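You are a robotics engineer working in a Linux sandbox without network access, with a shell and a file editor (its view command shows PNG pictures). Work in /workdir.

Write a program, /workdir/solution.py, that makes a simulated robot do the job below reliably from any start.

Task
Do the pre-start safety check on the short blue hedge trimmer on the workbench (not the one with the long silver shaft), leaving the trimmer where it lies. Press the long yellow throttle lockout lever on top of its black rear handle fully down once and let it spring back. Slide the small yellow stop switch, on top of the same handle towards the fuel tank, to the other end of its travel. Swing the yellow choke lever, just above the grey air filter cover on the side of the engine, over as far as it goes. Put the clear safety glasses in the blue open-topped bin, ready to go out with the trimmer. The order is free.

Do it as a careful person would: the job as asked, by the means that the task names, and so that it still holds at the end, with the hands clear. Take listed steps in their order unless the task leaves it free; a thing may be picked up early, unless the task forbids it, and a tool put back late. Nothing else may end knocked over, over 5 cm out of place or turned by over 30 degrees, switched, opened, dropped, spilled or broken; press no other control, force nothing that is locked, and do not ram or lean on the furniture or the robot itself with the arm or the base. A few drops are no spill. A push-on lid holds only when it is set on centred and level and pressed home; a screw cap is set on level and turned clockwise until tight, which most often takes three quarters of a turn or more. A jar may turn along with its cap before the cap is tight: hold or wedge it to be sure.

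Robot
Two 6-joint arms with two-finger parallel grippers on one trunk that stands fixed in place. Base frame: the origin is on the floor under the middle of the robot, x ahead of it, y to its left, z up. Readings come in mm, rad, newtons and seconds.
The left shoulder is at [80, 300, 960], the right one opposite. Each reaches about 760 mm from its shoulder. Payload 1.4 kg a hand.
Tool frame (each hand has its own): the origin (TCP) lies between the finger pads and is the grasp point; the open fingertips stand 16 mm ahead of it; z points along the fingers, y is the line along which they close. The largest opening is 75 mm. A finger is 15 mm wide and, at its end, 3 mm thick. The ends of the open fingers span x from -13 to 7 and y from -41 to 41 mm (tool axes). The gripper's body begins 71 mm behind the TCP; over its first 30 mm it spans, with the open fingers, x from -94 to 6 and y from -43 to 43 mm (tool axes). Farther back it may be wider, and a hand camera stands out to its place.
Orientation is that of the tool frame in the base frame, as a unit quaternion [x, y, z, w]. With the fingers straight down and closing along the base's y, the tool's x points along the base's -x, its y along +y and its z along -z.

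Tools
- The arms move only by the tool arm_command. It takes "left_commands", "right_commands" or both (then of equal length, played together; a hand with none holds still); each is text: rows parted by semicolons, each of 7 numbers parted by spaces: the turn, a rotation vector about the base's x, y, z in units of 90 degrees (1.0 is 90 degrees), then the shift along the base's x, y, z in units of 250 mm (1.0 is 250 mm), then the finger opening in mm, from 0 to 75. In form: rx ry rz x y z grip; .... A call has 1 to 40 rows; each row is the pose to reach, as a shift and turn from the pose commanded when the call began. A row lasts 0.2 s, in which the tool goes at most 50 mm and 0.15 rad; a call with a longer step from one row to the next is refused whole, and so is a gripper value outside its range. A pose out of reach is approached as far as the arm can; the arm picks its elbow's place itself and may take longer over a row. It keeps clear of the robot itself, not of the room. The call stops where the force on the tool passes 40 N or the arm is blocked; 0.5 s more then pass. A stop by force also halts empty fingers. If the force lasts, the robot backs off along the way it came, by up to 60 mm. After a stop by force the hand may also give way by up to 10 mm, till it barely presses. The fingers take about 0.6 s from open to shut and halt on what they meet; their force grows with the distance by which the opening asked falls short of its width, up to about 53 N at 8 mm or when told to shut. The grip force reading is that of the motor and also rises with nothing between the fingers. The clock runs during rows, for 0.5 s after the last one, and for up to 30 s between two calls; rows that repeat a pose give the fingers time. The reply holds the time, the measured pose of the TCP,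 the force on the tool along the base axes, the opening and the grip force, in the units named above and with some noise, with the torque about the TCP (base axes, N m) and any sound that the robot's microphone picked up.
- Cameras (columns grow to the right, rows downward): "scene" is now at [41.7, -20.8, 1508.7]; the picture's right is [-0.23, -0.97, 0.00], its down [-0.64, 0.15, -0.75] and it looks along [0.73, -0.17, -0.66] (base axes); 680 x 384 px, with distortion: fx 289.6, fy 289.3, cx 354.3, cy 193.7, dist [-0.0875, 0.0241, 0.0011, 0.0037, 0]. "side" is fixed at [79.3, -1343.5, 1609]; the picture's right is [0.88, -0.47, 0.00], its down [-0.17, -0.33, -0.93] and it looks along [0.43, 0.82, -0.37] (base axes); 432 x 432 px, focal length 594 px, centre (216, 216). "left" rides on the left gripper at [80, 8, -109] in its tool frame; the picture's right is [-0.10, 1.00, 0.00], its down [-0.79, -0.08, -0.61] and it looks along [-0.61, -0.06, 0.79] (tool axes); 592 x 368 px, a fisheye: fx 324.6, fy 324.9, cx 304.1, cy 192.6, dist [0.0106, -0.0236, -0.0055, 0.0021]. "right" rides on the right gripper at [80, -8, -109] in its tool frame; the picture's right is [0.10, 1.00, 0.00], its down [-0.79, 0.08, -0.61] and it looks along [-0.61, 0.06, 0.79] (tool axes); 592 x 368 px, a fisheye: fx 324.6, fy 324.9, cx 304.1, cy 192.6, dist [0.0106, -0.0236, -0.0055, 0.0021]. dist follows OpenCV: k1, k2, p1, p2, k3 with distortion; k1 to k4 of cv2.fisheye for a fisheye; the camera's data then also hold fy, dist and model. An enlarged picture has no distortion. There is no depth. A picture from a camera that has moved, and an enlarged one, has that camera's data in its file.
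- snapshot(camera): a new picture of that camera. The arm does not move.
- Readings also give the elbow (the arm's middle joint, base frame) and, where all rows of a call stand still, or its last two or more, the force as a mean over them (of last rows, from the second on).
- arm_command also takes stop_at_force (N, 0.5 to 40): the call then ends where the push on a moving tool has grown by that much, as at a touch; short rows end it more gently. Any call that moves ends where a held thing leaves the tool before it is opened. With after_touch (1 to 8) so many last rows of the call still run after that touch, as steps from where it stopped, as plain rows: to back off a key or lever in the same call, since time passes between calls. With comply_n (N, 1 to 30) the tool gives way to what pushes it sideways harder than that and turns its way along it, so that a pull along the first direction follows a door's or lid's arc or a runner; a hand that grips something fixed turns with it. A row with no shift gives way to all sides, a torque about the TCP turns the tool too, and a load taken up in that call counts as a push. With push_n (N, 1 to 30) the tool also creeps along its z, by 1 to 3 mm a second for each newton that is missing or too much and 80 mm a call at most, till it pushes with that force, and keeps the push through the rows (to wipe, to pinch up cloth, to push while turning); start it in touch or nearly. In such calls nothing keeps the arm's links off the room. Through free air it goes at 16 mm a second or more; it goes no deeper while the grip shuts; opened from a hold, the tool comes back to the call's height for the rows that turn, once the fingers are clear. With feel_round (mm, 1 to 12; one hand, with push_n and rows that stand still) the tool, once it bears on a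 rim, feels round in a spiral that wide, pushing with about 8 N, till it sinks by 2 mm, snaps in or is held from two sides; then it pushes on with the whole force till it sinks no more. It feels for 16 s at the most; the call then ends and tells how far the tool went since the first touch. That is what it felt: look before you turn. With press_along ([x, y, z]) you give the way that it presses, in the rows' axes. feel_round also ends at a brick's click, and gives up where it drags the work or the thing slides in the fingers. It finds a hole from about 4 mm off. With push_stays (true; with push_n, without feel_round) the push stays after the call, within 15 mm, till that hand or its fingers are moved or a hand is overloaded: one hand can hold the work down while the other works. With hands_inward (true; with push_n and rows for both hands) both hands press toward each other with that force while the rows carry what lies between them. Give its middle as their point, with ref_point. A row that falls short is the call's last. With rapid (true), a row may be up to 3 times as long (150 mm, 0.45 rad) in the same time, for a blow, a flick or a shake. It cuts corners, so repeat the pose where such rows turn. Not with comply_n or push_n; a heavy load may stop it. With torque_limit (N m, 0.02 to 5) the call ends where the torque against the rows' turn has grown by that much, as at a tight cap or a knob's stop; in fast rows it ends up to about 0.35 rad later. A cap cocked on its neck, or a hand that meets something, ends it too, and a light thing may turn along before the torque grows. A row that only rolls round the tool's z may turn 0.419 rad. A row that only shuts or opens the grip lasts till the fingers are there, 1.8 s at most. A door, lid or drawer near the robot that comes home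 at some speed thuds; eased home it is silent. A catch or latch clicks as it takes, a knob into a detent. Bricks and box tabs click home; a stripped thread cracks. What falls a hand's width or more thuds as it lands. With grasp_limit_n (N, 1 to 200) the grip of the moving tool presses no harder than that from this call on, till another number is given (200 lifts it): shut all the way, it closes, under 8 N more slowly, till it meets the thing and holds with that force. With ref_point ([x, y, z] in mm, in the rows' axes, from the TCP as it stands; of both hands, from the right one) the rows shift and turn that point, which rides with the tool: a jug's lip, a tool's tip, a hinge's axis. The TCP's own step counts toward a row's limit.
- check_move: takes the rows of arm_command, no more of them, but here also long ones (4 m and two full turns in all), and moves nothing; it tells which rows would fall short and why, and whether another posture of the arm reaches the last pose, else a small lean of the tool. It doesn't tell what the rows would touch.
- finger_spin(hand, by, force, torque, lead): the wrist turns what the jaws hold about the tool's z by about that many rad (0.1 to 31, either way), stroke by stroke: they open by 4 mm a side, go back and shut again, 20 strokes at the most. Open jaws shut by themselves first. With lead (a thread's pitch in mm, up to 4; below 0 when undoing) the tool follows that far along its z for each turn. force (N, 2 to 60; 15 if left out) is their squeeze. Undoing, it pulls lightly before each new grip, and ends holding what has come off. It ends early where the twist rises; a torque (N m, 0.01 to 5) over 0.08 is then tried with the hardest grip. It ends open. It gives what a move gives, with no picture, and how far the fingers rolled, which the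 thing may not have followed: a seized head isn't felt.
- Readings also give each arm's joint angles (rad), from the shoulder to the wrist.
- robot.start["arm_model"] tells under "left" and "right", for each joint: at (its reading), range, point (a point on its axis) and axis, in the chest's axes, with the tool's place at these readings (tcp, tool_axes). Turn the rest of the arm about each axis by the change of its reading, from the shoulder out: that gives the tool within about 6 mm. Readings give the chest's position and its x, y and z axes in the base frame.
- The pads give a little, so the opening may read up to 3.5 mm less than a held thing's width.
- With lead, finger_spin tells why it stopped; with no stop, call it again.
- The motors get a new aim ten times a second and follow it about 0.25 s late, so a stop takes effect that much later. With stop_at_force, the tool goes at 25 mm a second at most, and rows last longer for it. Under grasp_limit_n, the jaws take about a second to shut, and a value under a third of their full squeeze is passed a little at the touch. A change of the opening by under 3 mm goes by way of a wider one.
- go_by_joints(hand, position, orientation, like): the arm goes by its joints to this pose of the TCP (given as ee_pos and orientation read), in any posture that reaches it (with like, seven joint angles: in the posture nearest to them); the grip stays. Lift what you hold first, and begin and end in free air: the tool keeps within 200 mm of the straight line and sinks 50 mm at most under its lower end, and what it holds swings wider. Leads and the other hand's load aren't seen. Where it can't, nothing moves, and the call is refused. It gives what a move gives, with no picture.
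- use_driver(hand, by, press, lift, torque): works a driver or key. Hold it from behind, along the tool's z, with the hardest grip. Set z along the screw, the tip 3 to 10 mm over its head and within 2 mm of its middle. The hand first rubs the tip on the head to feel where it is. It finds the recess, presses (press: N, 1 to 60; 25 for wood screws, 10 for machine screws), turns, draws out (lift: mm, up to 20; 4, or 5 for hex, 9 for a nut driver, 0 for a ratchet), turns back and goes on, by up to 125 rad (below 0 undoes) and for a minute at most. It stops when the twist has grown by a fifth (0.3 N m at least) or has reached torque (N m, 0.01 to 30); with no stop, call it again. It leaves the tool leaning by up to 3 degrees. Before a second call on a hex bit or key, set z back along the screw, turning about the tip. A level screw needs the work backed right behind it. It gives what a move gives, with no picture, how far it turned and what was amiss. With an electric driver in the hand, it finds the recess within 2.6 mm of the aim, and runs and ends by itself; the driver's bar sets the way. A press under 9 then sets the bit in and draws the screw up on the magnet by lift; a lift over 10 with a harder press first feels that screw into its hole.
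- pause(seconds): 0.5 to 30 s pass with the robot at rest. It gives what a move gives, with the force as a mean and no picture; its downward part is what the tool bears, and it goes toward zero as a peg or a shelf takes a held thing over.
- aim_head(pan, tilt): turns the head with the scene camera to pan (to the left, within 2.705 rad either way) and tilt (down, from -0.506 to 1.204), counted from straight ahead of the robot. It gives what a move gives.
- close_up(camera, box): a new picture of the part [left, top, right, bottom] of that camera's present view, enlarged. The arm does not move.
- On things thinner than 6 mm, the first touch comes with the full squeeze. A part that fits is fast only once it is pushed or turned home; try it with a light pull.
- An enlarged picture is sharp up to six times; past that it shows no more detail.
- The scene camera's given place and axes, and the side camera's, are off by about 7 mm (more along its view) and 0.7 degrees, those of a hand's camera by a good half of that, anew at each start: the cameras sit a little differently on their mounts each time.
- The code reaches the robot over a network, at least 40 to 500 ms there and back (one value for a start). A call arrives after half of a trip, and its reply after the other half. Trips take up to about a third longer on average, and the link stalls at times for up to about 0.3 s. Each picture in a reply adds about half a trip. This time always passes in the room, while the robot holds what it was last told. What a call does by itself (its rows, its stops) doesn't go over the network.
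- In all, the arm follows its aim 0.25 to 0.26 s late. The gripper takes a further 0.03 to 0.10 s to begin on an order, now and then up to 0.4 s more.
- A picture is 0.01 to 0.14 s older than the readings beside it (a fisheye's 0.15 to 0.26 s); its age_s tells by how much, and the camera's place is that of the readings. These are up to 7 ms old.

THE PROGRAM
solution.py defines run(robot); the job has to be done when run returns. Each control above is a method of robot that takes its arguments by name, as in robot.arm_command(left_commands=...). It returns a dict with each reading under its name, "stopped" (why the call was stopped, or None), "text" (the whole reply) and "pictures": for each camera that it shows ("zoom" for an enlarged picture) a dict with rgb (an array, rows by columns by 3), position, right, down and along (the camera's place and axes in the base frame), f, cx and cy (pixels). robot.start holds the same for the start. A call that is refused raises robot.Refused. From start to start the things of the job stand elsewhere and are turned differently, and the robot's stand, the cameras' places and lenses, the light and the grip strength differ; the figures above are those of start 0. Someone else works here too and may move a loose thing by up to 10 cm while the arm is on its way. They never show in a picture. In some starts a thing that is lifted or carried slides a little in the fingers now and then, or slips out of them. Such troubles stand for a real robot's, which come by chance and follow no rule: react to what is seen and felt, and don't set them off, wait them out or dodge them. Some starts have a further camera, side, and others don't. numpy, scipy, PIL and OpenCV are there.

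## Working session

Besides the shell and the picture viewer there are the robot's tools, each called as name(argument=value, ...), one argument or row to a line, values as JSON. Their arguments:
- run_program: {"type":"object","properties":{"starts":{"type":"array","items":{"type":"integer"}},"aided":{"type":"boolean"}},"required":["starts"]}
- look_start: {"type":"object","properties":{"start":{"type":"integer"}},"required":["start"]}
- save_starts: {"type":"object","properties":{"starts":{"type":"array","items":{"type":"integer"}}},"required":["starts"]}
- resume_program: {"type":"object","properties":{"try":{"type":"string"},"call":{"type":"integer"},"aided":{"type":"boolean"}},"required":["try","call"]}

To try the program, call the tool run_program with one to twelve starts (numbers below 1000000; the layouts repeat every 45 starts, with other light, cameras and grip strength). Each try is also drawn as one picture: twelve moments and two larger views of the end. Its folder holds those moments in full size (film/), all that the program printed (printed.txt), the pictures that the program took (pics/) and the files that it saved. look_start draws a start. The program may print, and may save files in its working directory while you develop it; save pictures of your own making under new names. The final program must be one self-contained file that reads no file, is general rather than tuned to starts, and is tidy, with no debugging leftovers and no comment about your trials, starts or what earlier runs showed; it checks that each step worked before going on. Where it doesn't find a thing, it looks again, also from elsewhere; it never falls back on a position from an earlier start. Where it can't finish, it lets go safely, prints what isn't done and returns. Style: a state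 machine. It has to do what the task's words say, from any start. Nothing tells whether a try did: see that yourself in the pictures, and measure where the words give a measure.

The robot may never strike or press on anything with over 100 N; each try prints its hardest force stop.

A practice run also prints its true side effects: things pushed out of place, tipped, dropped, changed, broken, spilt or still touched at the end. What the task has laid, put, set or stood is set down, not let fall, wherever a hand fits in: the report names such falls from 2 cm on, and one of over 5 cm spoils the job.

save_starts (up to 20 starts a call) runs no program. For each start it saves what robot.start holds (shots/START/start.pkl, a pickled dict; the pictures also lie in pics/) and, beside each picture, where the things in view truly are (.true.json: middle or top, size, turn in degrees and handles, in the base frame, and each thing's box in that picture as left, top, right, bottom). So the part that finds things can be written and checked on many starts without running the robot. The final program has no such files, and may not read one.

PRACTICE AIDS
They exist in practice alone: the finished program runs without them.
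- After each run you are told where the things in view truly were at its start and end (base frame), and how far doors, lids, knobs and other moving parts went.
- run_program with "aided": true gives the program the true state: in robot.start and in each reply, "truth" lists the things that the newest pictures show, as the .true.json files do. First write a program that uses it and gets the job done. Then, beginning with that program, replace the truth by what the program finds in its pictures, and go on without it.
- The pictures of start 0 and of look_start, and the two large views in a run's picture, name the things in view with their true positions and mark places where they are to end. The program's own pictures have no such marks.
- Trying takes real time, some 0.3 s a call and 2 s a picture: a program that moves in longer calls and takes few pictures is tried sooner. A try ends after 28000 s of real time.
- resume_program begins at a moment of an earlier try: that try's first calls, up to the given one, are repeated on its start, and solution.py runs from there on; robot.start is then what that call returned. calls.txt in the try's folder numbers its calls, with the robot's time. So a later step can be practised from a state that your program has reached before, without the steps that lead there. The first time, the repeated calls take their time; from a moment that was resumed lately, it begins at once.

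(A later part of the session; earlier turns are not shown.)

View /workdir/dev/m0.png

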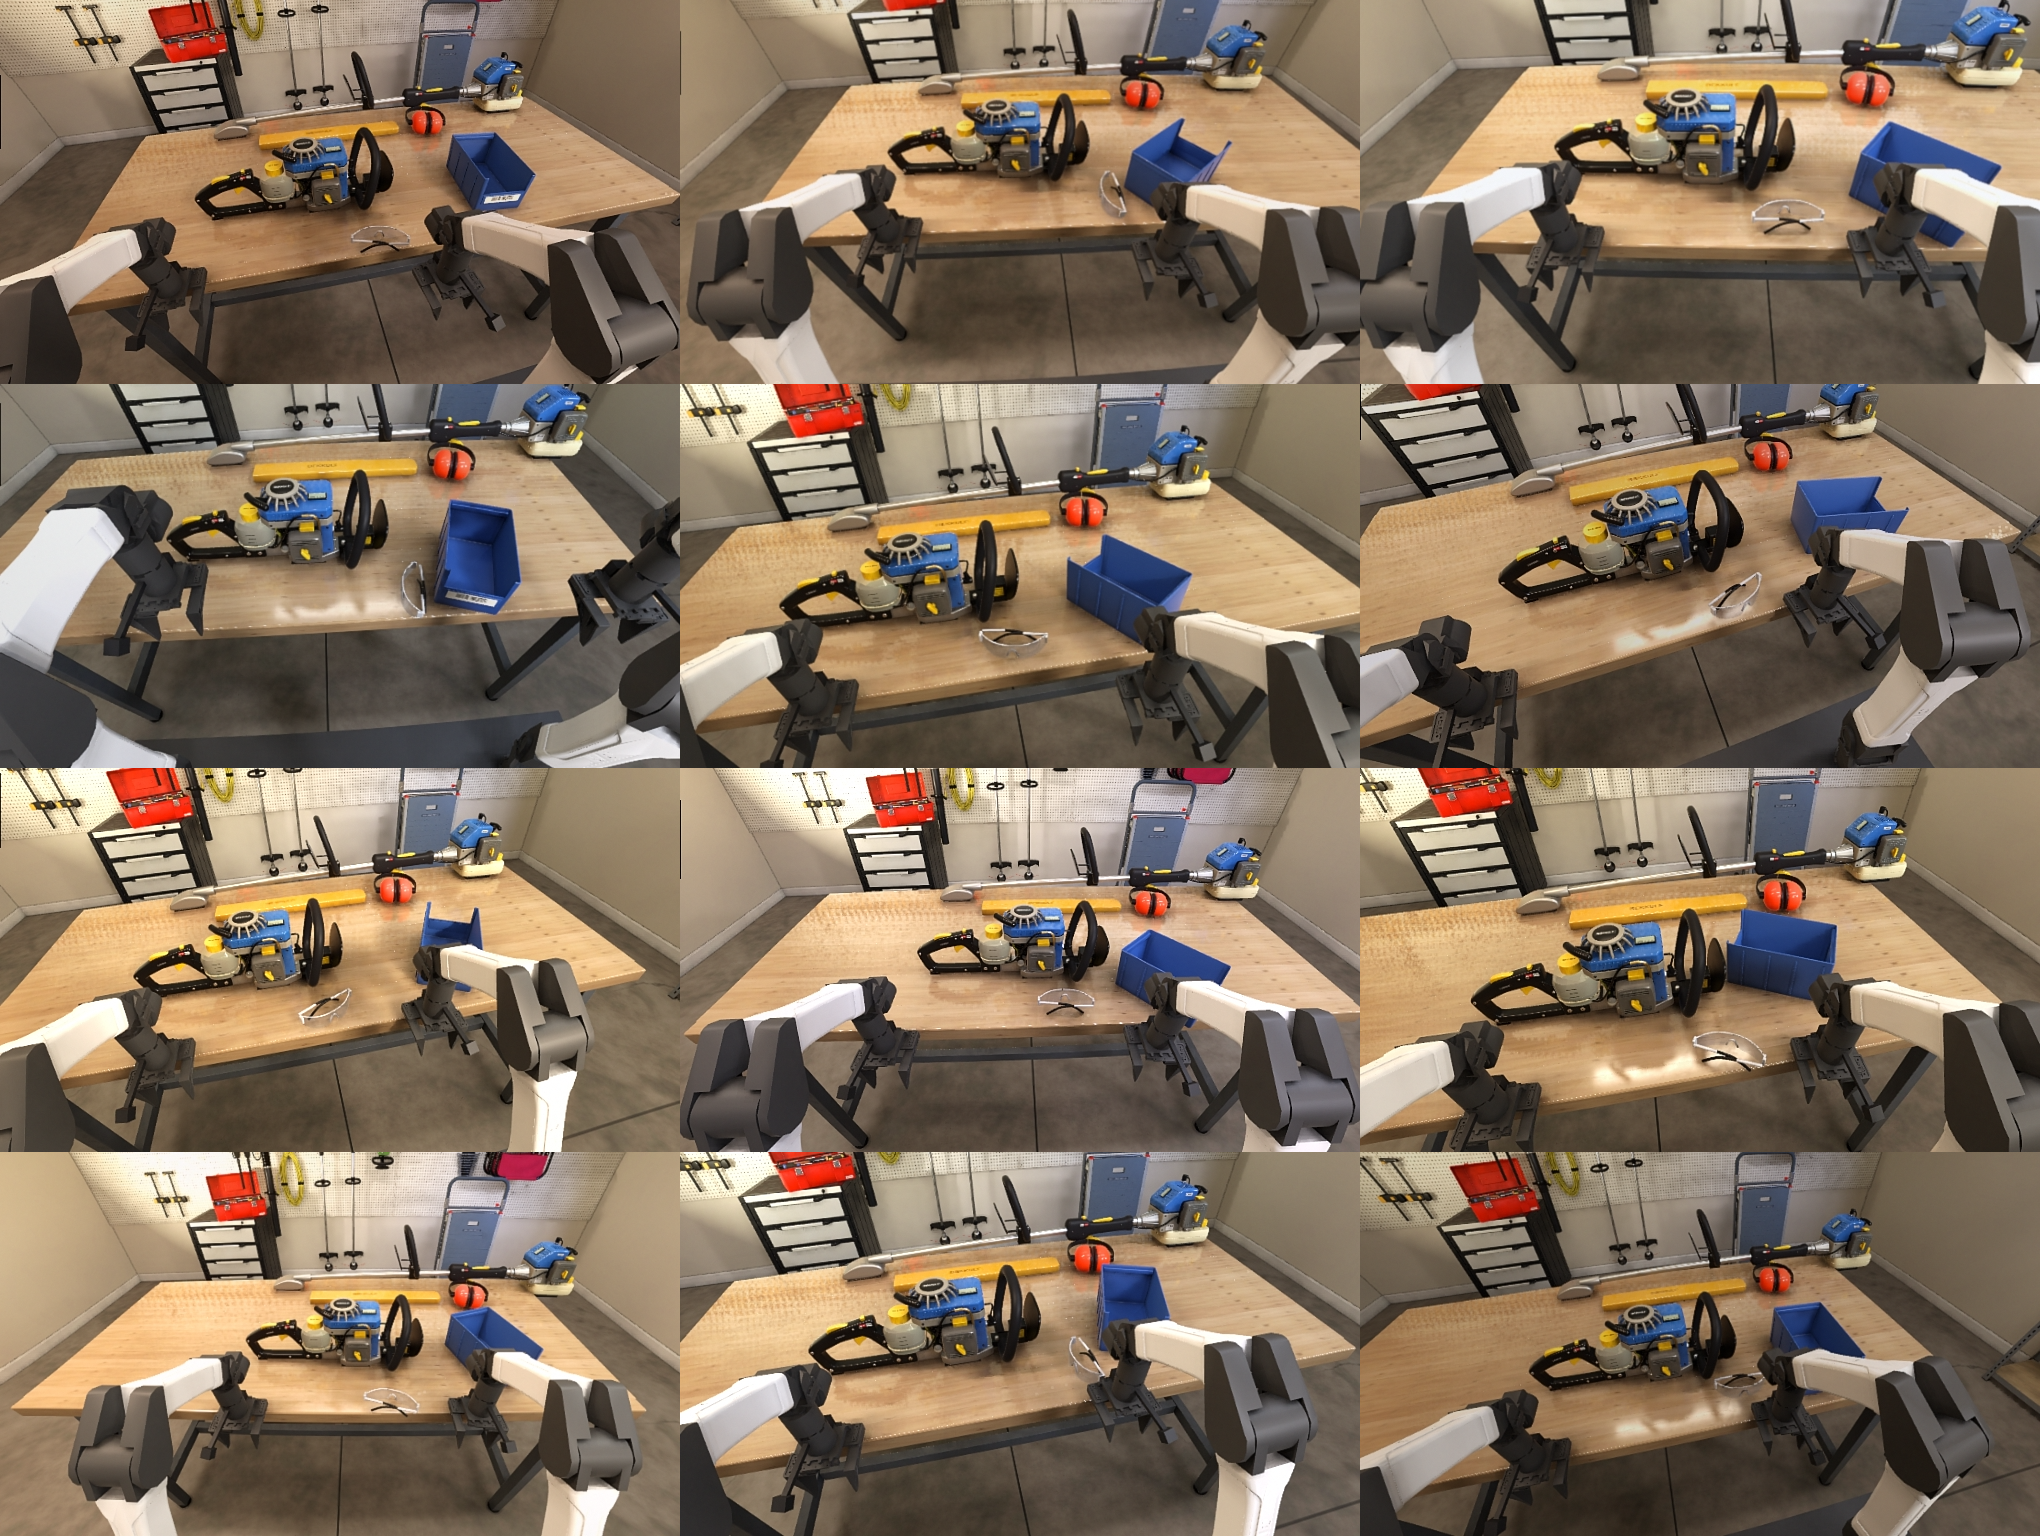

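View /workdir/dev/m1.png

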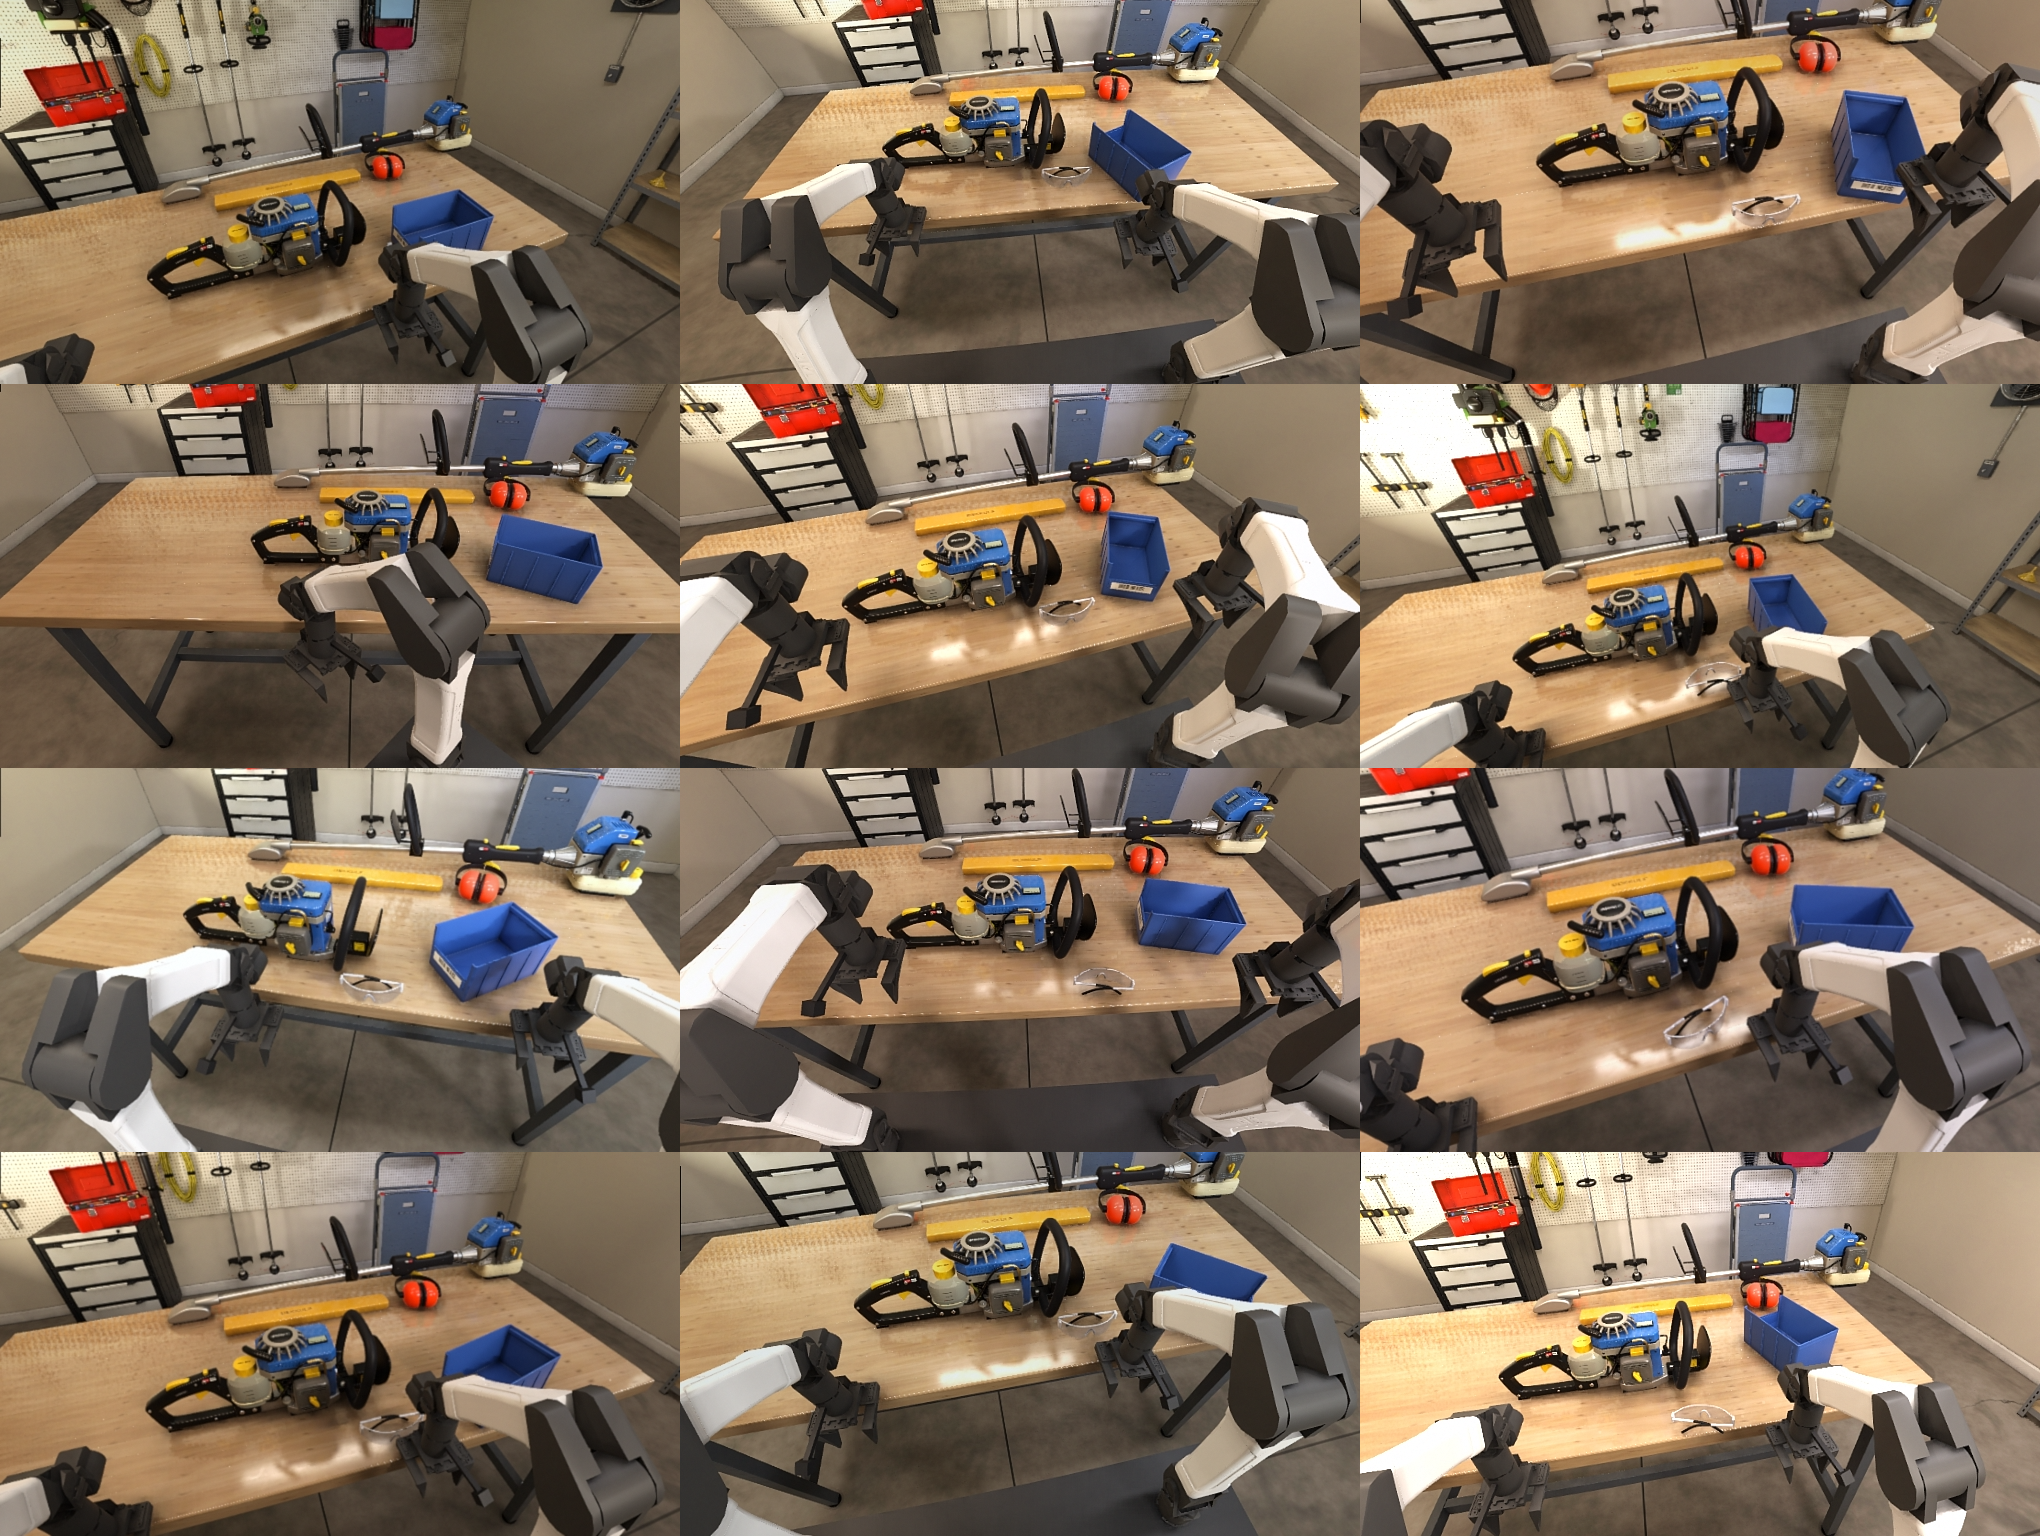

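```bash
cd /workdir; cat > solution.py <<'E'
import numpy as np
from PIL import Image
def run(robot):
    for i,(cam,box) in enumerate([('scene',[185,120,400,240]),('scene',[190,160,290,225]),('scene',[290,150,380,215]),('scene',[335,210,425,265]),('side',[130,150,270,310])]):
        r=robot.close_up(camera=cam,box=box)
        p=r['pictures']['zoom']
        print({k:(v.shape if k=='rgb' else v) for k,v in p.items()})
        print(r['text'])
        print(r.keys())
E
```

```text
(no output)
```

run_program(
  starts=[0],
)

```text
start 0: the program ran to its end; ended at 1 s after 5 calls; force stops 0; side effects: trimmer lockout was not taken as far as it goes; trimmer choke was not taken as far as it goes; picture: runs/004_start0/film.png
truly, at the start (base frame, mm): short hedge trimmer throttle lockout lever middle [690.0, 194.0, 1046.0], turned to -0.0 degrees (shut 0.0, open 9.0); short hedge trimmer stop switch middle [690.0, 135.0, 1065.0], slid to -0.0 (shut 0.0, open 11.0); short hedge trimmer choke lever middle [628.0, -77.0, 1065.0], turned to 0.0 degrees (shut 0.0, open 45.0); safety glasses middle [502.0, -185.0, 941.0], turned 76.0 degrees; parts bin middle [656.0, -563.0, 982.0], turned -96.0 degrees; safety glasses left temple middle [471.0, -181.0, 947.0], turned to -0.0 degrees (shut 0.0, open 88.0); safety glasses right temple middle [480.0, -175.0, 947.0], turned to 0.0 degrees (shut 0.0, open 88.0); short hedge trimmer throttle trigger middle [690.0, 156.0, 1012.0], turned to -0.0 degrees (shut 0.0, open 22.0); short hedge trimmer filter cover knob middle [586.0, -71.0, 1023.0], turned to 0.0 degrees (shut 0.0, open 90.0); short hedge trimmer air filter cover middle [601.0, -71.0, 1024.0], turned to 0.0 degrees (shut 0.0, open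 100.0); short hedge trimmer primer bulb middle [632.0, -18.0, 995.0], slid to -0.0 (shut 0.0, open 6.0); short hedge trimmer spark plug boot middle [655.0, -146.0, 1036.0], turned to -0.0 degrees (shut 0.0, open 38.0); short hedge trimmer fuel cap middle [690.0, 54.0, 1062.0], turned -90.0 degrees; short hedge trimmer starter handle middle [645.0, 19.0, 1123.0], slid to -0.0 (shut 0.0, open 450.0)
truly, at the end (base frame, mm): short hedge trimmer throttle lockout lever middle [690.0, 194.0, 1046.0], turned to -0.0 degrees (shut 0.0, open 9.0); short hedge trimmer stop switch middle [690.0, 135.0, 1065.0], slid to -0.0 (shut 0.0, open 11.0); short hedge trimmer choke lever middle [628.0, -77.0, 1065.0], turned to 0.0 degrees (shut 0.0, open 45.0); safety glasses middle [502.0, -185.0, 941.0], turned 76.0 degrees; parts bin middle [656.0, -563.0, 982.0], turned -96.0 degrees; safety glasses left temple middle [471.0, -181.0, 947.0], turned to -0.0 degrees (shut 0.0, open 88.0); safety glasses right temple middle [480.0, -175.0, 947.0], turned to 0.0 degrees (shut 0.0, open 88.0); short hedge trimmer throttle trigger middle [690.0, 156.0, 1012.0], turned to -0.0 degrees (shut 0.0, open 22.0); short hedge trimmer filter cover knob middle [586.0, -71.0, 1023.0], turned to 0.0 degrees (shut 0.0, open 90.0); short hedge trimmer air filter cover middle [601.0, -71.0, 1024.0], turned to 0.0 degrees (shut 0.0, open 100.0); short hedge trimmer primer bulb middle [632.0, -18.0, 995.0], slid to -0.0 (shut 0.0, open 6.0); short hedge trimmer spark plug boot middle [655.0, -146.0, 1036.0], turned to -0.0 degrees (shut 0.0, open 38.0); short hedge trimmer fuel cap middle [690.0, 54.0, 1062.0], turned -90.0 degrees; short hedge trimmer starter handle middle [645.0, 19.0, 1123.0],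 slid to -0.0 (shut 0.0, open 450.0)
truly, parts that move: short hedge trimmer throttle lockout lever turns from 0 (shut) to 9 (open) degrees: -0 at the start, -0 to -0 on the way, -0 at the end; short hedge trimmer stop switch slides from 0 (shut) to 11 (open) mm: -0 at the start, -0 to -0 on the way, -0 at the end; short hedge trimmer choke lever turns from 0 (shut) to 45 (open) degrees: 0 at the start, 0 to 0 on the way, 0 at the end; safety glasses left temple turns from 0 (shut) to 88 (open) degrees: -0 at the start, -0 to -0 on the way, -0 at the end; safety glasses right temple turns from 0 (shut) to 88 (open) degrees: 0 at the start, 0 to 0 on the way, 0 at the end; short hedge trimmer throttle trigger turns from 0 (shut) to 22 (open) degrees: -0 at the start, -0 to -0 on the way, -0 at the end; short hedge trimmer filter cover knob turns from 0 (shut) to 90 (open) degrees: 0 at the start, 0 to 0 on the way, 0 at the end; short hedge trimmer air filter cover turns from 0 (shut) to 100 (open) degrees: 0 at the start, 0 to 0 on the way, 0 at the end
{'position': array([  41.7,  -20.8, 1508.7]), 'right': array([-0.2303, -0.9731,  0.    ]), 'down': array([-0.6449,  0.1526, -0.7488]), 'along': array([ 0.7287, -0.1725, -0.6627]), 'f': 884.2, 'cx': 539.5, 'cy': 236.6, 'age_s': 0.111, 'rgb': (385, 680, 3)}
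3.05 times; it has an f, cx and cy of its own
dict_keys(['stopped', 'text', '3.05 times; it has an f, cx and cy of its own', 'pictures'])
{'position': array([  41.7,  -20.8, 1508.7]), 'right': array([-0.2303, -0.9731,  0.    ]), 'down': array([-0.6449,  0.1526, -0.7488]), 'along': array([ 0.7287, -0.1725, -0.6627]), 'f': 1658.3, 'cx': 1012.9, 'cy': 200.3, 'age_s': 0.101, 'rgb': (385, 680, 3)}
5.73 times; it has an f, cx and cy of its own
dict_keys(['stopped', 'text', '5.73 times; it has an f, cx and cy of its own', 'pictures'])
{'position': array([  41.7,  -20.8, 1508.7]), 'right': array([-0.2303, -0.9731,  0.    ]), 'down': array([-0.6449,  0.1526, -0.7488]), 'along': array([ 0.7287, -0.1725, -0.6627]), 'f': 1700.4, 'cx': 454.8, 'cy': 259.1, 'age_s': 0.104, 'rgb': (385, 680, 3)}
5.87 times; it has an f, cx and cy of its own
dict_keys(['stopped', 'text', '5.87 times; it has an f, cx and cy of its own', 'pictures'])
{'position': array([  41.7,  -20.8, 1508.7]), 'right': array([-0.2303, -0.9731,  0.    ]), 'down': array([-0.6449,  0.1526, -0.7488]), 'along': array([ 0.7287, -0.1725, -0.6627]), 'f': 2005.4, 'cx': 160.8, 'cy': -113.2, 'age_s': 0.108, 'rgb': (385, 680, 3)}
6.92 times; it has an f, cx and cy of its own
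dict_keys(['stopped', 'text', '6.92 times; it has an f, cx and cy of its own', 'pictures'])
{'position': array([   79.3, -1343.5,  1609. ]), 'right': array([ 0.8845, -0.4666,  0.    ]), 'down': array([-0.1741, -0.3301, -0.9278]), 'along': array([ 0.4329,  0.8206, -0.3732]), 'f': 1602.3, 'cx': 259.2, 'cy': 178.2, 'age_s': 0.096, 'rgb': (432, 432, 3)}
2.70 times; it has an f, cx and cy of its own
dict_keys(['stopped', 'text', '2.70 times; it has an f, cx and cy of its own', 'pictures'])
```

```bash
cd /workdir; ls runs/004_start0 runs/004_start0/*; python3 -c "
from PIL import Image
import glob
fs=sorted(glob.glob('runs/004_start0/pics/*zoom*.png'))
W=Image.new('RGB',(680*2,385*2))
for i,f in enumerate(fs[:4]): W.paste(Image.open(f),((i%2)*680,(i//2)*385))
W.save('dev/v.png')
"
```

```text
runs/004_start0/calls.txt
runs/004_start0/film.png
runs/004_start0/printed.txt
runs/004_start0/solution.py

runs/004_start0:
calls.txt
film
film.png
pics
printed.txt
solution.py

runs/004_start0/film:
00_0s.png
01_0s.png
02_0s.png
03_0s.png
04_0s.png
05_0s.png
06_1s.png
07_1s.png
08_1s.png
09_1s.png
10_1s.png
11_1s.png

runs/004_start0/pics:
000_left.json
000_left.png
000_right.json
000_right.png
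000_scene.json
000_scene.png
000_side.json
000_side.png
001_zoom.json
001_zoom.png
002_zoom.json
002_zoom.png
003_zoom.json
003_zoom.png
004_zoom.json
004_zoom.png
005_zoom.json
005_zoom.png
```

View /workdir/dev/v.png

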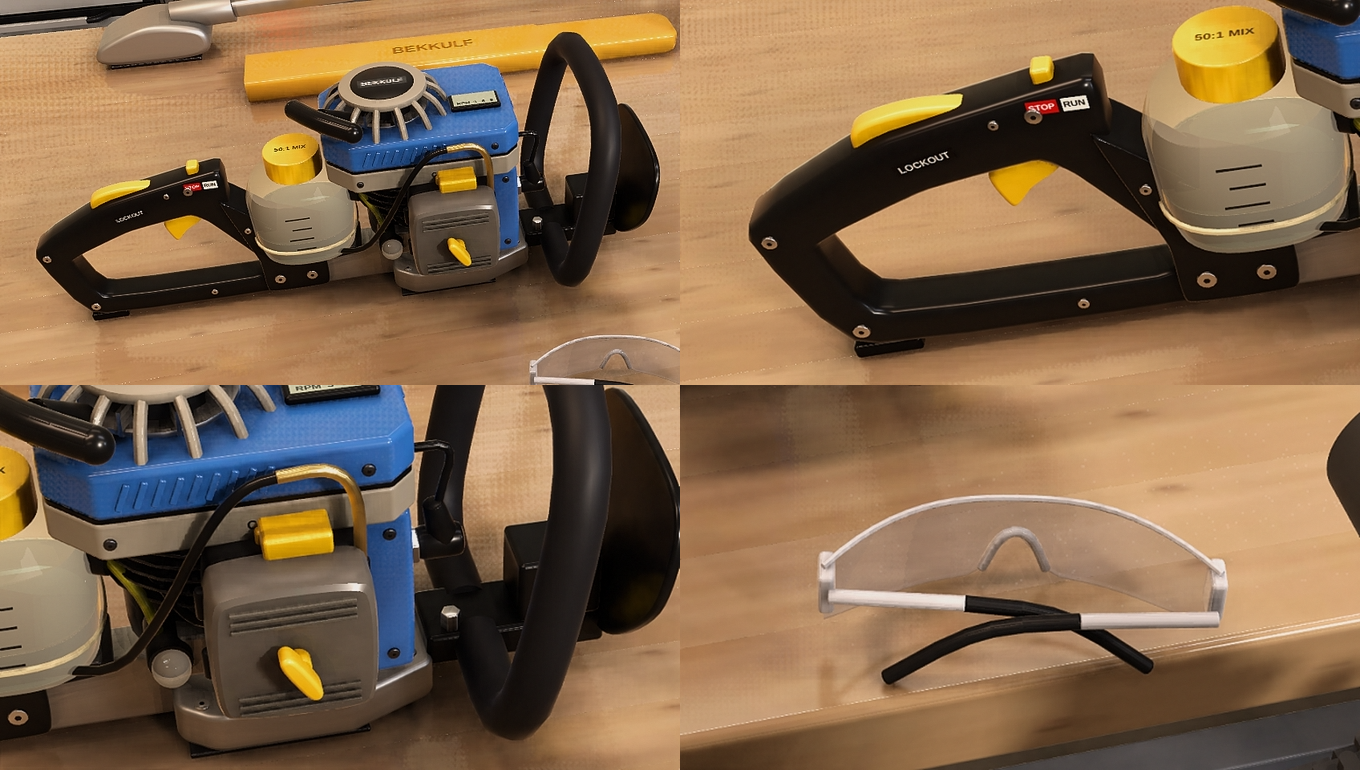

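```bash
cd /workdir; cat > dev/lib0.py <<'E'
import numpy as np, cv2, time
from scipy.spatial.transform import Rotation as Rot
np.set_printoptions(precision=1,suppress=True,linewidth=200)
def unit(v):
    v=np.asarray(v,float); return v/np.linalg.norm(v)
def rotv(v): return cv2.Rodrigues(np.asarray(v,float))[0]
def logR(R): return Rot.from_matrix(R).as_rotvec()
def Rz(a): return rotv([0,0,a])
def tool_R(heading,dip,roll=0.):
    """heading: yaw of fingers; dip: below horizontal; roll about z (deg)"""
    h,d,r=np.radians([heading,dip,roll])
    z=np.array([np.cos(d),0,-np.sin(d)]); y=np.array([0,1.,0]); x=np.cross(y,z)
    return Rz(h)@np.column_stack([x,y,z])@Rz(r)
class Kin:
    def __init__(s,start,side):
        m=start['arm_model'][side]; c=np.array(start['chest position']); A=np.array(start['chest axes']).T
        s.idx=[i for i in range(len(m['at'])) if np.linalg.norm(m['axis'][i])>.5]
        s.at=np.array(m['at'])[s.idx]; s.rng=np.array(m['range'])[s.idx]
        s.pt=np.array(m['point'])[s.idx]@A.T+c; s.ax=np.array([unit(A@m['axis'][i]) for i in s.idx])
        s.tcp=A@m['tcp']+c; U,_,V=np.linalg.svd(A@np.array(m['tool_axes']).T); s.R=U@V
    def fk(s,q):
        R=np.eye(3); t=np.zeros(3); P=[];AX=[]
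        for i in range(6):
            P.append(R@s.pt[i]+t); AX.append(R@s.ax[i])
            Ri=rotv(s.ax[i]*(q[i]-s.at[i])); t=t+R@(s.pt[i]-Ri@s.pt[i]); R=R@Ri
        return R@s.tcp+t,R@s.R,np.array(P),np.array(AX)
    def ik(s,p,R,q=None,margin=0.03):
        q=s.at.copy() if q is None else np.array(q,float)
        for it in range(60):
            pp,RR,P,AX=s.fk(q)
            e=np.r_[p-pp,200*cv2.Rodrigues(R@RR.T)[0].ravel()]
            if np.abs(e).max()<.2: return q
            J=np.vstack([np.cross(AX,pp-P).T,200*AX.T])
            dq=np.linalg.solve(J.T@J+100*np.eye(6),J.T@e); dq*=min(1,.4/np.abs(dq).max())
            q=np.clip(q+dq,s.rng[:,0]+margin,s.rng[:,1]-margin)
        return None
E
cat > dev/truth.py <<'E'
import pickle,json,numpy as np,glob
def truth(s):
    T={}
    for f in glob.glob(f'/workdir/shots/{s}/pics/*.true.json'):
        for t in json.load(open(f))['things']: T[t['name'].replace('short hedge trimmer ','')]=t
    return T
def frame(T):
    c=T['choke lever']; l=T['throttle lockout lever']
    ax=-np.array(l['axis']); yaw=np.arctan2(ax[1],ax[0])
    R=np.array([[np.cos(yaw),-np.sin(yaw),0],[np.sin(yaw),np.cos(yaw),0],[0,0,1]])
    o=np.array(l['pivot'])-R@np.array([0,105,126])
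    return o,R,np.degrees(yaw)
def start(s): return pickle.load(open(f'/workdir/shots/{s}/start.pkl','rb'))
E
cat > dev/reach.py <<'E'
from lib0 import *; from truth import *
for s in range(45):
    d=start(s);T=truth(s);o,R,yaw=frame(T)
    out=[]
    for name,loc in [('lever',[0,152,130]),('sw',[0,85,143]),('choke',[-68,-142,148])]:
        for side in ['left','right']:
            k=Kin(d,side); p=o+R@loc; best=None
            for dip in range(90,-1,-5):
                if k.ik(p,tool_R(yaw,dip)) is not None: best=dip;break
            out.append(best)
    g=T['safety glasses'];b=T['parts bin']
    k=Kin(d,'right'); o2=[]
    for p in [np.array(g['centre']),np.array(b['centre'])-[0,0,30]]:
        best=None
        h=np.degrees(np.arctan2(p[1]+300,p[0]-60))
        for dip in range(90,-1,-5):
            if k.ik(p,tool_R(h,dip)) is not None: best=dip;break
        o2.append((round(h),best))
    print(s,o[:2],round(yaw),out,'gl',(R.T@(g['centre']-o))[:2],round(g['yaw']-yaw),'bin',(R.T@(b['centre']-o))[:2],round(b['yaw']-yaw),o2)
E
cd dev; python3 reach.py
```

```text
0 [690.  54.] 0 [30, None, 25, None, 10, 35] gl [-188. -239.] 76 bin [ -34. -617.] -96 [(15, 80), (-24, 40)]
1 [690. 140.] 0 [35, None, 30, None, 25, 25] gl [-143. -355.] -177 bin [ -80. -544.] 38 [(10, 75), (-11, 60)]
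2 [690. 170.] 0 [35, None, 30, None, 30, 20] gl [-149. -293.] 93 bin [ -91. -575.] -40 [(20, 70), (-11, 60)]
3 [590. 201.] 0 [55, None, 50, None, 50, 30] gl [-159. -354.] 175 bin [ -96. -512.] -108 [(22, 90), (-1, 85)]
4 [690. 210.] 0 [35, None, 30, None, 35, 15] gl [-162. -278.] -103 bin [ -76. -553.] 124 [(26, 70), (-4, 60)]
5 [590.  32.] 0 [50, None, 45, 10, 20, 55] gl [-180. -258.] -67 bin [ -45. -604.] -12 [(12, 90), (-29, 60)]
6 [690. 187.] 0 [35, None, 30, None, 30, 20] gl [-175. -253.] -65 bin [ -44. -613.] 63 [(27, 70), (-12, 50)]
7 [740.  69.] 0 [20, None, 15, None, 0, 25] gl [-152. -185.] 86 bin [-114. -469.] -49 [(19, 60), (-10, 55)]
8 [590. 165.] 0 [55, None, 50, None, 45, 40] gl [-178. -293.] 61 bin [  31. -467.] 151 [(26, 90), (0, 60)]
9 [690. 125.] 0 [35, None, 30, None, 20, 25] gl [-192. -215.] 74 bin [ -17. -528.] -71 [(26, 75), (-10, 45)]
10 [690. 145.] 0 [35, None, 30, None, 25, 25] gl [-123. -392.] -171 bin [   9. -565.] -110 [(6, 70), (-11, 40)]
11 [590. 122.] 0 [55, None, 50, None, 40, 45] gl [-130. -310.] -90 bin [ -71. -524.] -92 [(16, 90), (-13, 80)]
12 [640.  -1.] 0 [40, None, 30, 5, 5, 50] gl [-138. -356.] 174 bin [ -92. -525.] 180 [(-7, 85), (-25, 65)]
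13 [690. 153.] 0 [35, None, 30, None, 25, 25] gl [-129. -310.] -90 bin [ -92. -511.] 114 [(16, 70), (-6, 65)]
14 [590.  24.] 0 [50, None, 45, 10, 20, 55] gl [-201. -235.] -91 bin [-101. -520.] -113 [(15, 90), (-25, 80)]
15 [ 579.8 -537.2] -45 [None, 25, None, 30, None, 60] gl [-167.6 -228. ] 68 bin [ -51.6 -532.1] 157 [(-49, 90), (-79, 55)]
16 [540.  94.] 0 [60, None, 55, 5, 40, 55] gl [-129. -310.] -90 bin [  -7. -539.] -116 [(13, 90), (-17, 75)]
17 [590. 106.] 0 [55, None, 50, None, 35, 45] gl [-159. -260.] 89 bin [ -48. -519.] -99 [(21, 90), (-13, 75)]
18 [627. 380.] 0 [35, None, 40, None, 55, None] gl [-129. -310.] -90 bin [  11. -574.] -146 [(40, 60), (10, 55)]
19 [540. 130.] 0 [65, None, 60, None, 45, 50] gl [-156. -322.] 83 bin [  14. -583.] 168 [(18, 90), (-17, 70)]
20 [590.  37.] 0 [50, None, 45, 10, 25, 55] gl [-172. -193.] -69 bin [ -45. -584.] 158 [(22, 90), (-27, 65)]
21 [590.  37.] 0 [50, None, 45, 10, 25, 55] gl [-162. -281.] -92 bin [-110. -570.] -166 [(9, 90), (-29, 75)]
22 [590.  63.] 0 [50, None, 45, 5, 30, 50] gl [-129. -310.] -90 bin [-119. -597.] -43 [(8, 90), (-30, 80)]
23 [740. 158.] 0 [25, None, 20, None, 15, 10] gl [-188. -263.] 73 bin [  33. -554.] 109 [(22, 65), (-8, 20)]
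24 [690. 123.] 0 [35, None, 30, None, 20, 25] gl [-196. -231.] -97 bin [  24. -584.] -15 [(24, 80), (-14, 35)]
25 [549. 130.] 0 [60, None, 55, None, 45, 50] gl [-129. -310.] -90 bin [  68. -521.] 39 [(18, 90), (-9, 60)]
26 [590.  84.] 0 [50, None, 45, None, 30, 50] gl [-177. -179.] 59 bin [ -14. -542.] -84 [(30, 90), (-17, 65)]
27 [590. 149.] 0 [55, None, 50, None, 40, 40] gl [-177. -290.] -73 bin [ -65. -547.] -94 [(24, 90), (-12, 75)]
28 [740. 197.] 0 [20, None, 20, None, 20, 5] gl [-174. -317.] -116 bin [ -13. -580.] 157 [(20, 65), (-7, 35)]
29 [640. 217.] 0 [45, None, 40, None, 40, 20] gl [-154. -286.] -96 bin [ -31. -554.] 46 [(28, 75), (-4, 60)]
30 [690. 241.] 0 [30, None, 30, None, 35, 5] gl [-177. -316.] 61 bin [  13. -602.] -156 [(26, 70), (-5, 40)]
31 [740.   3.] 0 [20, None, 10, None, None, 30] gl [-183. -392.] -103 bin [  -6. -477.] -173 [(-10, 75), (-14, 30)]
32 [690. 227.] 0 [30, None, 30, None, 35, 10] gl [-178. -294.] 121 bin [ -22. -567.] 61 [(27, 70), (-4, 50)]
33 [640. 204.] 0 [45, None, 40, None, 40, 25] gl [-177. -321.] -113 bin [ -33. -522.] 95 [(24, 85), (-2, 60)]
34 [640.  33.] 0 [40, None, 35, 0, 15, 45] gl [-183. -241.] 86 bin [ -81. -579.] -138 [(13, 90), (-26, 60)]
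35 [590. 145.] 0 [55, None, 50, None, 40, 40] gl [-164. -218.] -110 bin [  -3. -553.] 154 [(32, 85), (-12, 65)]
36 [740. 198.] 0 [20, None, 20, None, 20, 5] gl [-191. -188.] 103 bin [  11. -576.] -146 [(32, 55), (-6, 30)]
37 [590. 217.] 0 [50, None, 50, None, 50, 30] gl [-161. -233.] -80 bin [ -65. -530.] 53 [(38, 80), (-2, 80)]
38 [525. 180.] 0 [65, None, 65, None, 55, 45] gl [ -90. -358.] -5 bin [  10. -534.] 88 [(18, 90), (-6, 75)]
39 [640. 217.] 0 [45, None, 40, None, 40, 20] gl [-129. -310.] -90 bin [ -37. -557.] 52 [(25, 75), (-4, 65)]
40 [590. 218.] 0 [50, None, 50, None, 50, 30] gl [ -26. -363.] -179 bin [ -11. -538.] -60 [(17, 65), (-2, 70)]
41 [540. 203.] 0 [60, None, 60, None, 55, 40] gl [-191. -300.] 92 bin [  29. -576.] 50 [(35, 90), (-8, 70)]
42 [590.  66.] 0 [50, None, 45, 0, 30, 50] gl [-163. -274.] -96 bin [-103. -550.] -115 [(14, 90), (-23, 80)]
43 [690. 161.] 0 [35, None, 30, None, 25, 20] gl [-177. -253.] 112 bin [ -22. -566.] -42 [(25, 75), (-10, 45)]
44 [733. 180.] 0 [25, None, 25, None, 20, 10] gl [ -22. -382.] -169 bin [ -17. -568.] 6 [(9, 40), (-8, 35)]
```

```bash
cd /workdir; cat > dev/lib1.py <<'E'
class Arm:
    def __init__(s,robot,side,r=None):
        s.robot=robot; s.side=side; s.kin=Kin(robot.start,side) if 'arm_model' in robot.start else None
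        s.read(robot.start); s.cp=s.p.copy(); s.cR=s.R.copy(); s.grip=s.gap
    def read(s,r):
        k=s.side+'_'
        s.p=np.array(r[k+'ee_pos'],float); s.R=Rot.from_quat(r[k+'orientation']).as_matrix()
        s.F=np.array(r[k+'wrist_force'],float); s.gap=r[k+'finger_gap']; s.gf=r[k+'gripper_force']; s.q=np.array(r[k+'joint angles']); s.last=r
    def rows(s,way,step=40,turn=.13,hold=0):
        rows=[]; p0,R0=s.cp,s.cR
        for p,R,g in way:
            w=logR(R@R0.T); n=max(1,int(np.ceil(max(np.linalg.norm(p-p0)/step,np.linalg.norm(w)/turn))))
            for i in range(1,n+1): rows.append((p0+(p-p0)*i/n,rotv(w*i/n)@R0,g))
            p0,R0=p,R
        return rows+[rows[-1]]*hold
    def play(s,rows,**kw):
        for i in range(0,len(rows),40):
            part=rows[i:i+40]
            txt=';'.join(' '.join('%.5f'%v for v in np.r_[logR(R@s.cR.T)/(np.pi/2),(p-s.cp)/250,g]) for p,R,g in part)
            r=s.robot.arm_command(**{s.side+'_commands':txt},**kw); s.read(r)
            if r['stopped']:
                s.cp=s.p.copy(); s.cR=s.R.copy(); print('STOP',r['stopped']); return r
            s.cp,s.cR,s.grip=part[-1][0].copy(),part[-1][1],part[-1][2]
        return r
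    def go(s,p=None,R=None,g=None,step=40,hold=0,**kw):
        p=s.cp if p is None else np.array(p,float); R=s.cR if R is None else R; g=s.grip if g is None else g
        r=s.play(s.rows([(p,R,g)],step=step,hold=hold),**kw)
        print(s.side,'t',r['clock'],'p',s.p,'err',s.p-p,np.degrees(logR(s.R@R.T)),'F',s.F,'gap',s.gap,s.gf,'pics',list(r.get('pictures',{})))
        return r
E
cat > dev/e1.py <<'E'
import pickle
def run(robot):
    L=Arm(robot,'left'); Rr=Arm(robot,'right')
    o=np.array([590,106,920.]); S=[]
    def snap(c):
        r=robot.snapshot(camera=c); S.append(r['pictures'][c]); return r
    for a in (L,Rr):
        r=a.go(a.p+[0,0,230]); 
    print(r['text'])
    L.go(o+[-120,120,220],tool_R(0,40),g=0)
    snap('left')
    L.go(o+[-50,120,170],tool_R(0,35))
    snap('left')
    L.go(o+[-50,120,170],tool_R(0,35),g=30,hold=3)
    snap('left')
    L.go(o+[-200,200,250],tool_R(0,40),g=0)
    Rr.go(o+[-160,-150,220],tool_R(15,40),g=0)
    snap('right')
    Rr.go(o+[-115,-150,180],tool_R(15,30))
    snap('right')
    Rr.go(o+[-115,-150,200],tool_R(15,30,90))
    snap('right')
    Rr.go(o+[-115,-150,200],tool_R(15,30,-90))
    snap('right')
    pickle.dump(S,open('S.pkl','wb'))
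E
cat dev/lib0.py dev/lib1.py dev/e1.py > solution.py
```

```text
(no output)
```

run_program(
  starts=[17],
)

```text
start 17: the program crashed; ended at 0 s after 1 calls; force stops 0; side effects: trimmer lockout was not taken as far as it goes; trimmer choke was not taken as far as it goes; picture: runs/005_start17/film.png
truly, at the start (base frame, mm): short hedge trimmer throttle lockout lever middle [590.0, 246.0, 1046.0], turned to -0.0 degrees (shut 0.0, open 9.0); short hedge trimmer stop switch middle [590.0, 187.0, 1065.0], slid to -0.0 (shut 0.0, open 11.0); short hedge trimmer choke lever middle [528.0, -25.0, 1065.0], turned to 0.0 degrees (shut 0.0, open 45.0); safety glasses middle [431.0, -154.0, 941.0], turned 89.0 degrees; parts bin middle [542.0, -413.0, 982.0], turned -99.0 degrees; safety glasses left temple middle [400.0, -158.0, 947.0], turned to -0.0 degrees (shut 0.0, open 88.0); safety glasses right temple middle [407.0, -149.0, 947.0], turned to -0.0 degrees (shut 0.0, open 88.0); short hedge trimmer throttle trigger middle [590.0, 208.0, 1012.0], turned to -0.0 degrees (shut 0.0, open 22.0); short hedge trimmer filter cover knob middle [486.0, -19.0, 1023.0], turned to 0.0 degrees (shut 0.0, open 90.0); short hedge trimmer spark plug boot middle [555.0, -94.0, 1036.0], turned to -0.0 degrees (shut 0.0, open 38.0); short hedge trimmer air filter cover middle [501.0, -19.0, 1024.0], turned to 0.0 degrees (shut 0.0, open 100.0); short hedge trimmer primer bulb middle [532.0, 34.0, 995.0], slid to -0.0 (shut 0.0, open 6.0); short hedge trimmer fuel cap middle [590.0, 106.0, 1062.0], turned -90.0 degrees; short hedge trimmer middle [592.0, 62.0, 1024.0], turned -90.0 degrees; short hedge trimmer starter handle middle [545.0, 71.0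, 1123.0], slid to -0.0 (shut 0.0, open 450.0)
truly, at the end (base frame, mm): short hedge trimmer throttle lockout lever middle [590.0, 246.0, 1046.0], turned to -0.0 degrees (shut 0.0, open 9.0); short hedge trimmer stop switch middle [590.0, 187.0, 1065.0], slid to -0.0 (shut 0.0, open 11.0); short hedge trimmer choke lever middle [528.0, -25.0, 1065.0], turned to 0.0 degrees (shut 0.0, open 45.0); safety glasses middle [431.0, -154.0, 941.0], turned 89.0 degrees; parts bin middle [542.0, -413.0, 982.0], turned -99.0 degrees; safety glasses left temple middle [400.0, -158.0, 947.0], turned to -0.0 degrees (shut 0.0, open 88.0); safety glasses right temple middle [407.0, -149.0, 947.0], turned to -0.0 degrees (shut 0.0, open 88.0); short hedge trimmer throttle trigger middle [590.0, 208.0, 1012.0], turned to -0.0 degrees (shut 0.0, open 22.0); short hedge trimmer filter cover knob middle [486.0, -19.0, 1023.0], turned to 0.0 degrees (shut 0.0, open 90.0); short hedge trimmer spark plug boot middle [555.0, -94.0, 1036.0], turned to -0.0 degrees (shut 0.0, open 38.0); short hedge trimmer air filter cover middle [501.0, -19.0, 1024.0], turned to 0.0 degrees (shut 0.0, open 100.0); short hedge trimmer primer bulb middle [532.0, 34.0, 995.0], slid to -0.0 (shut 0.0, open 6.0); short hedge trimmer fuel cap middle [590.0, 106.0, 1062.0], turned -90.0 degrees; short hedge trimmer middle [592.0, 62.0, 1024.0], turned -90.0 degrees; short hedge trimmer starter handle middle [545.0, 71.0, 1123.0], slid to -0.0 (shut 0.0, open 450.0)
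truly, parts that move: short hedge trimmer throttle lockout lever turns from 0 (shut) to 9 (open) degrees: -0 at the start, -0 to -0 on the way, -0 at the end; short hedge trimmer stop switch slides from 0 (shut) to 11 (open) mm: -0 at the start, -0 to -0 on the way, -0 at the end; short hedge trimmer choke lever turns from 0 (shut) to 45 (open) degrees: 0 at the start, 0 to 0 on the way, 0 at the end; safety glasses left temple turns from 0 (shut) to 88 (open) degrees: -0 at the start, -0 to -0 on the way, -0 at the end; safety glasses right temple turns from 0 (shut) to 88 (open) degrees: -0 at the start, -0 to -0 on the way, -0 at the end; short hedge trimmer throttle trigger turns from 0 (shut) to 22 (open) degrees: -0 at the start, -0 to -0 on the way, -0 at the end; short hedge trimmer filter cover knob turns from 0 (shut) to 90 (open) degrees: 0 at the start, 0 to 0 on the way, 0 at the end; short hedge trimmer spark plug boot turns from 0 (shut) to 38 (open) degrees: -0 at the start, -0 to -0 on the way, -0 at the end
Traceback (most recent call last):
  File "solution.py", line 73, in run
    r=a.go(a.p+[0,0,230]);
  File "solution.py", line 63, in go
    r=s.play(s.rows([(p,R,g)],step=step,hold=hold),**kw)
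  File "solution.py", line 56, in play
    r=s.robot.arm_command(**{s.side+'_commands':txt},**kw); s.read(r)
Refused: 75.2 is not a number from 0 to 75
```

```bash
cd /workdir; sed -i 's/s.grip=s.gap$/s.grip=min(75,max(0,s.gap))/' dev/lib1.py; cat dev/lib0.py dev/lib1.py dev/e1.py > solution.py
```

```text
(no output)
```

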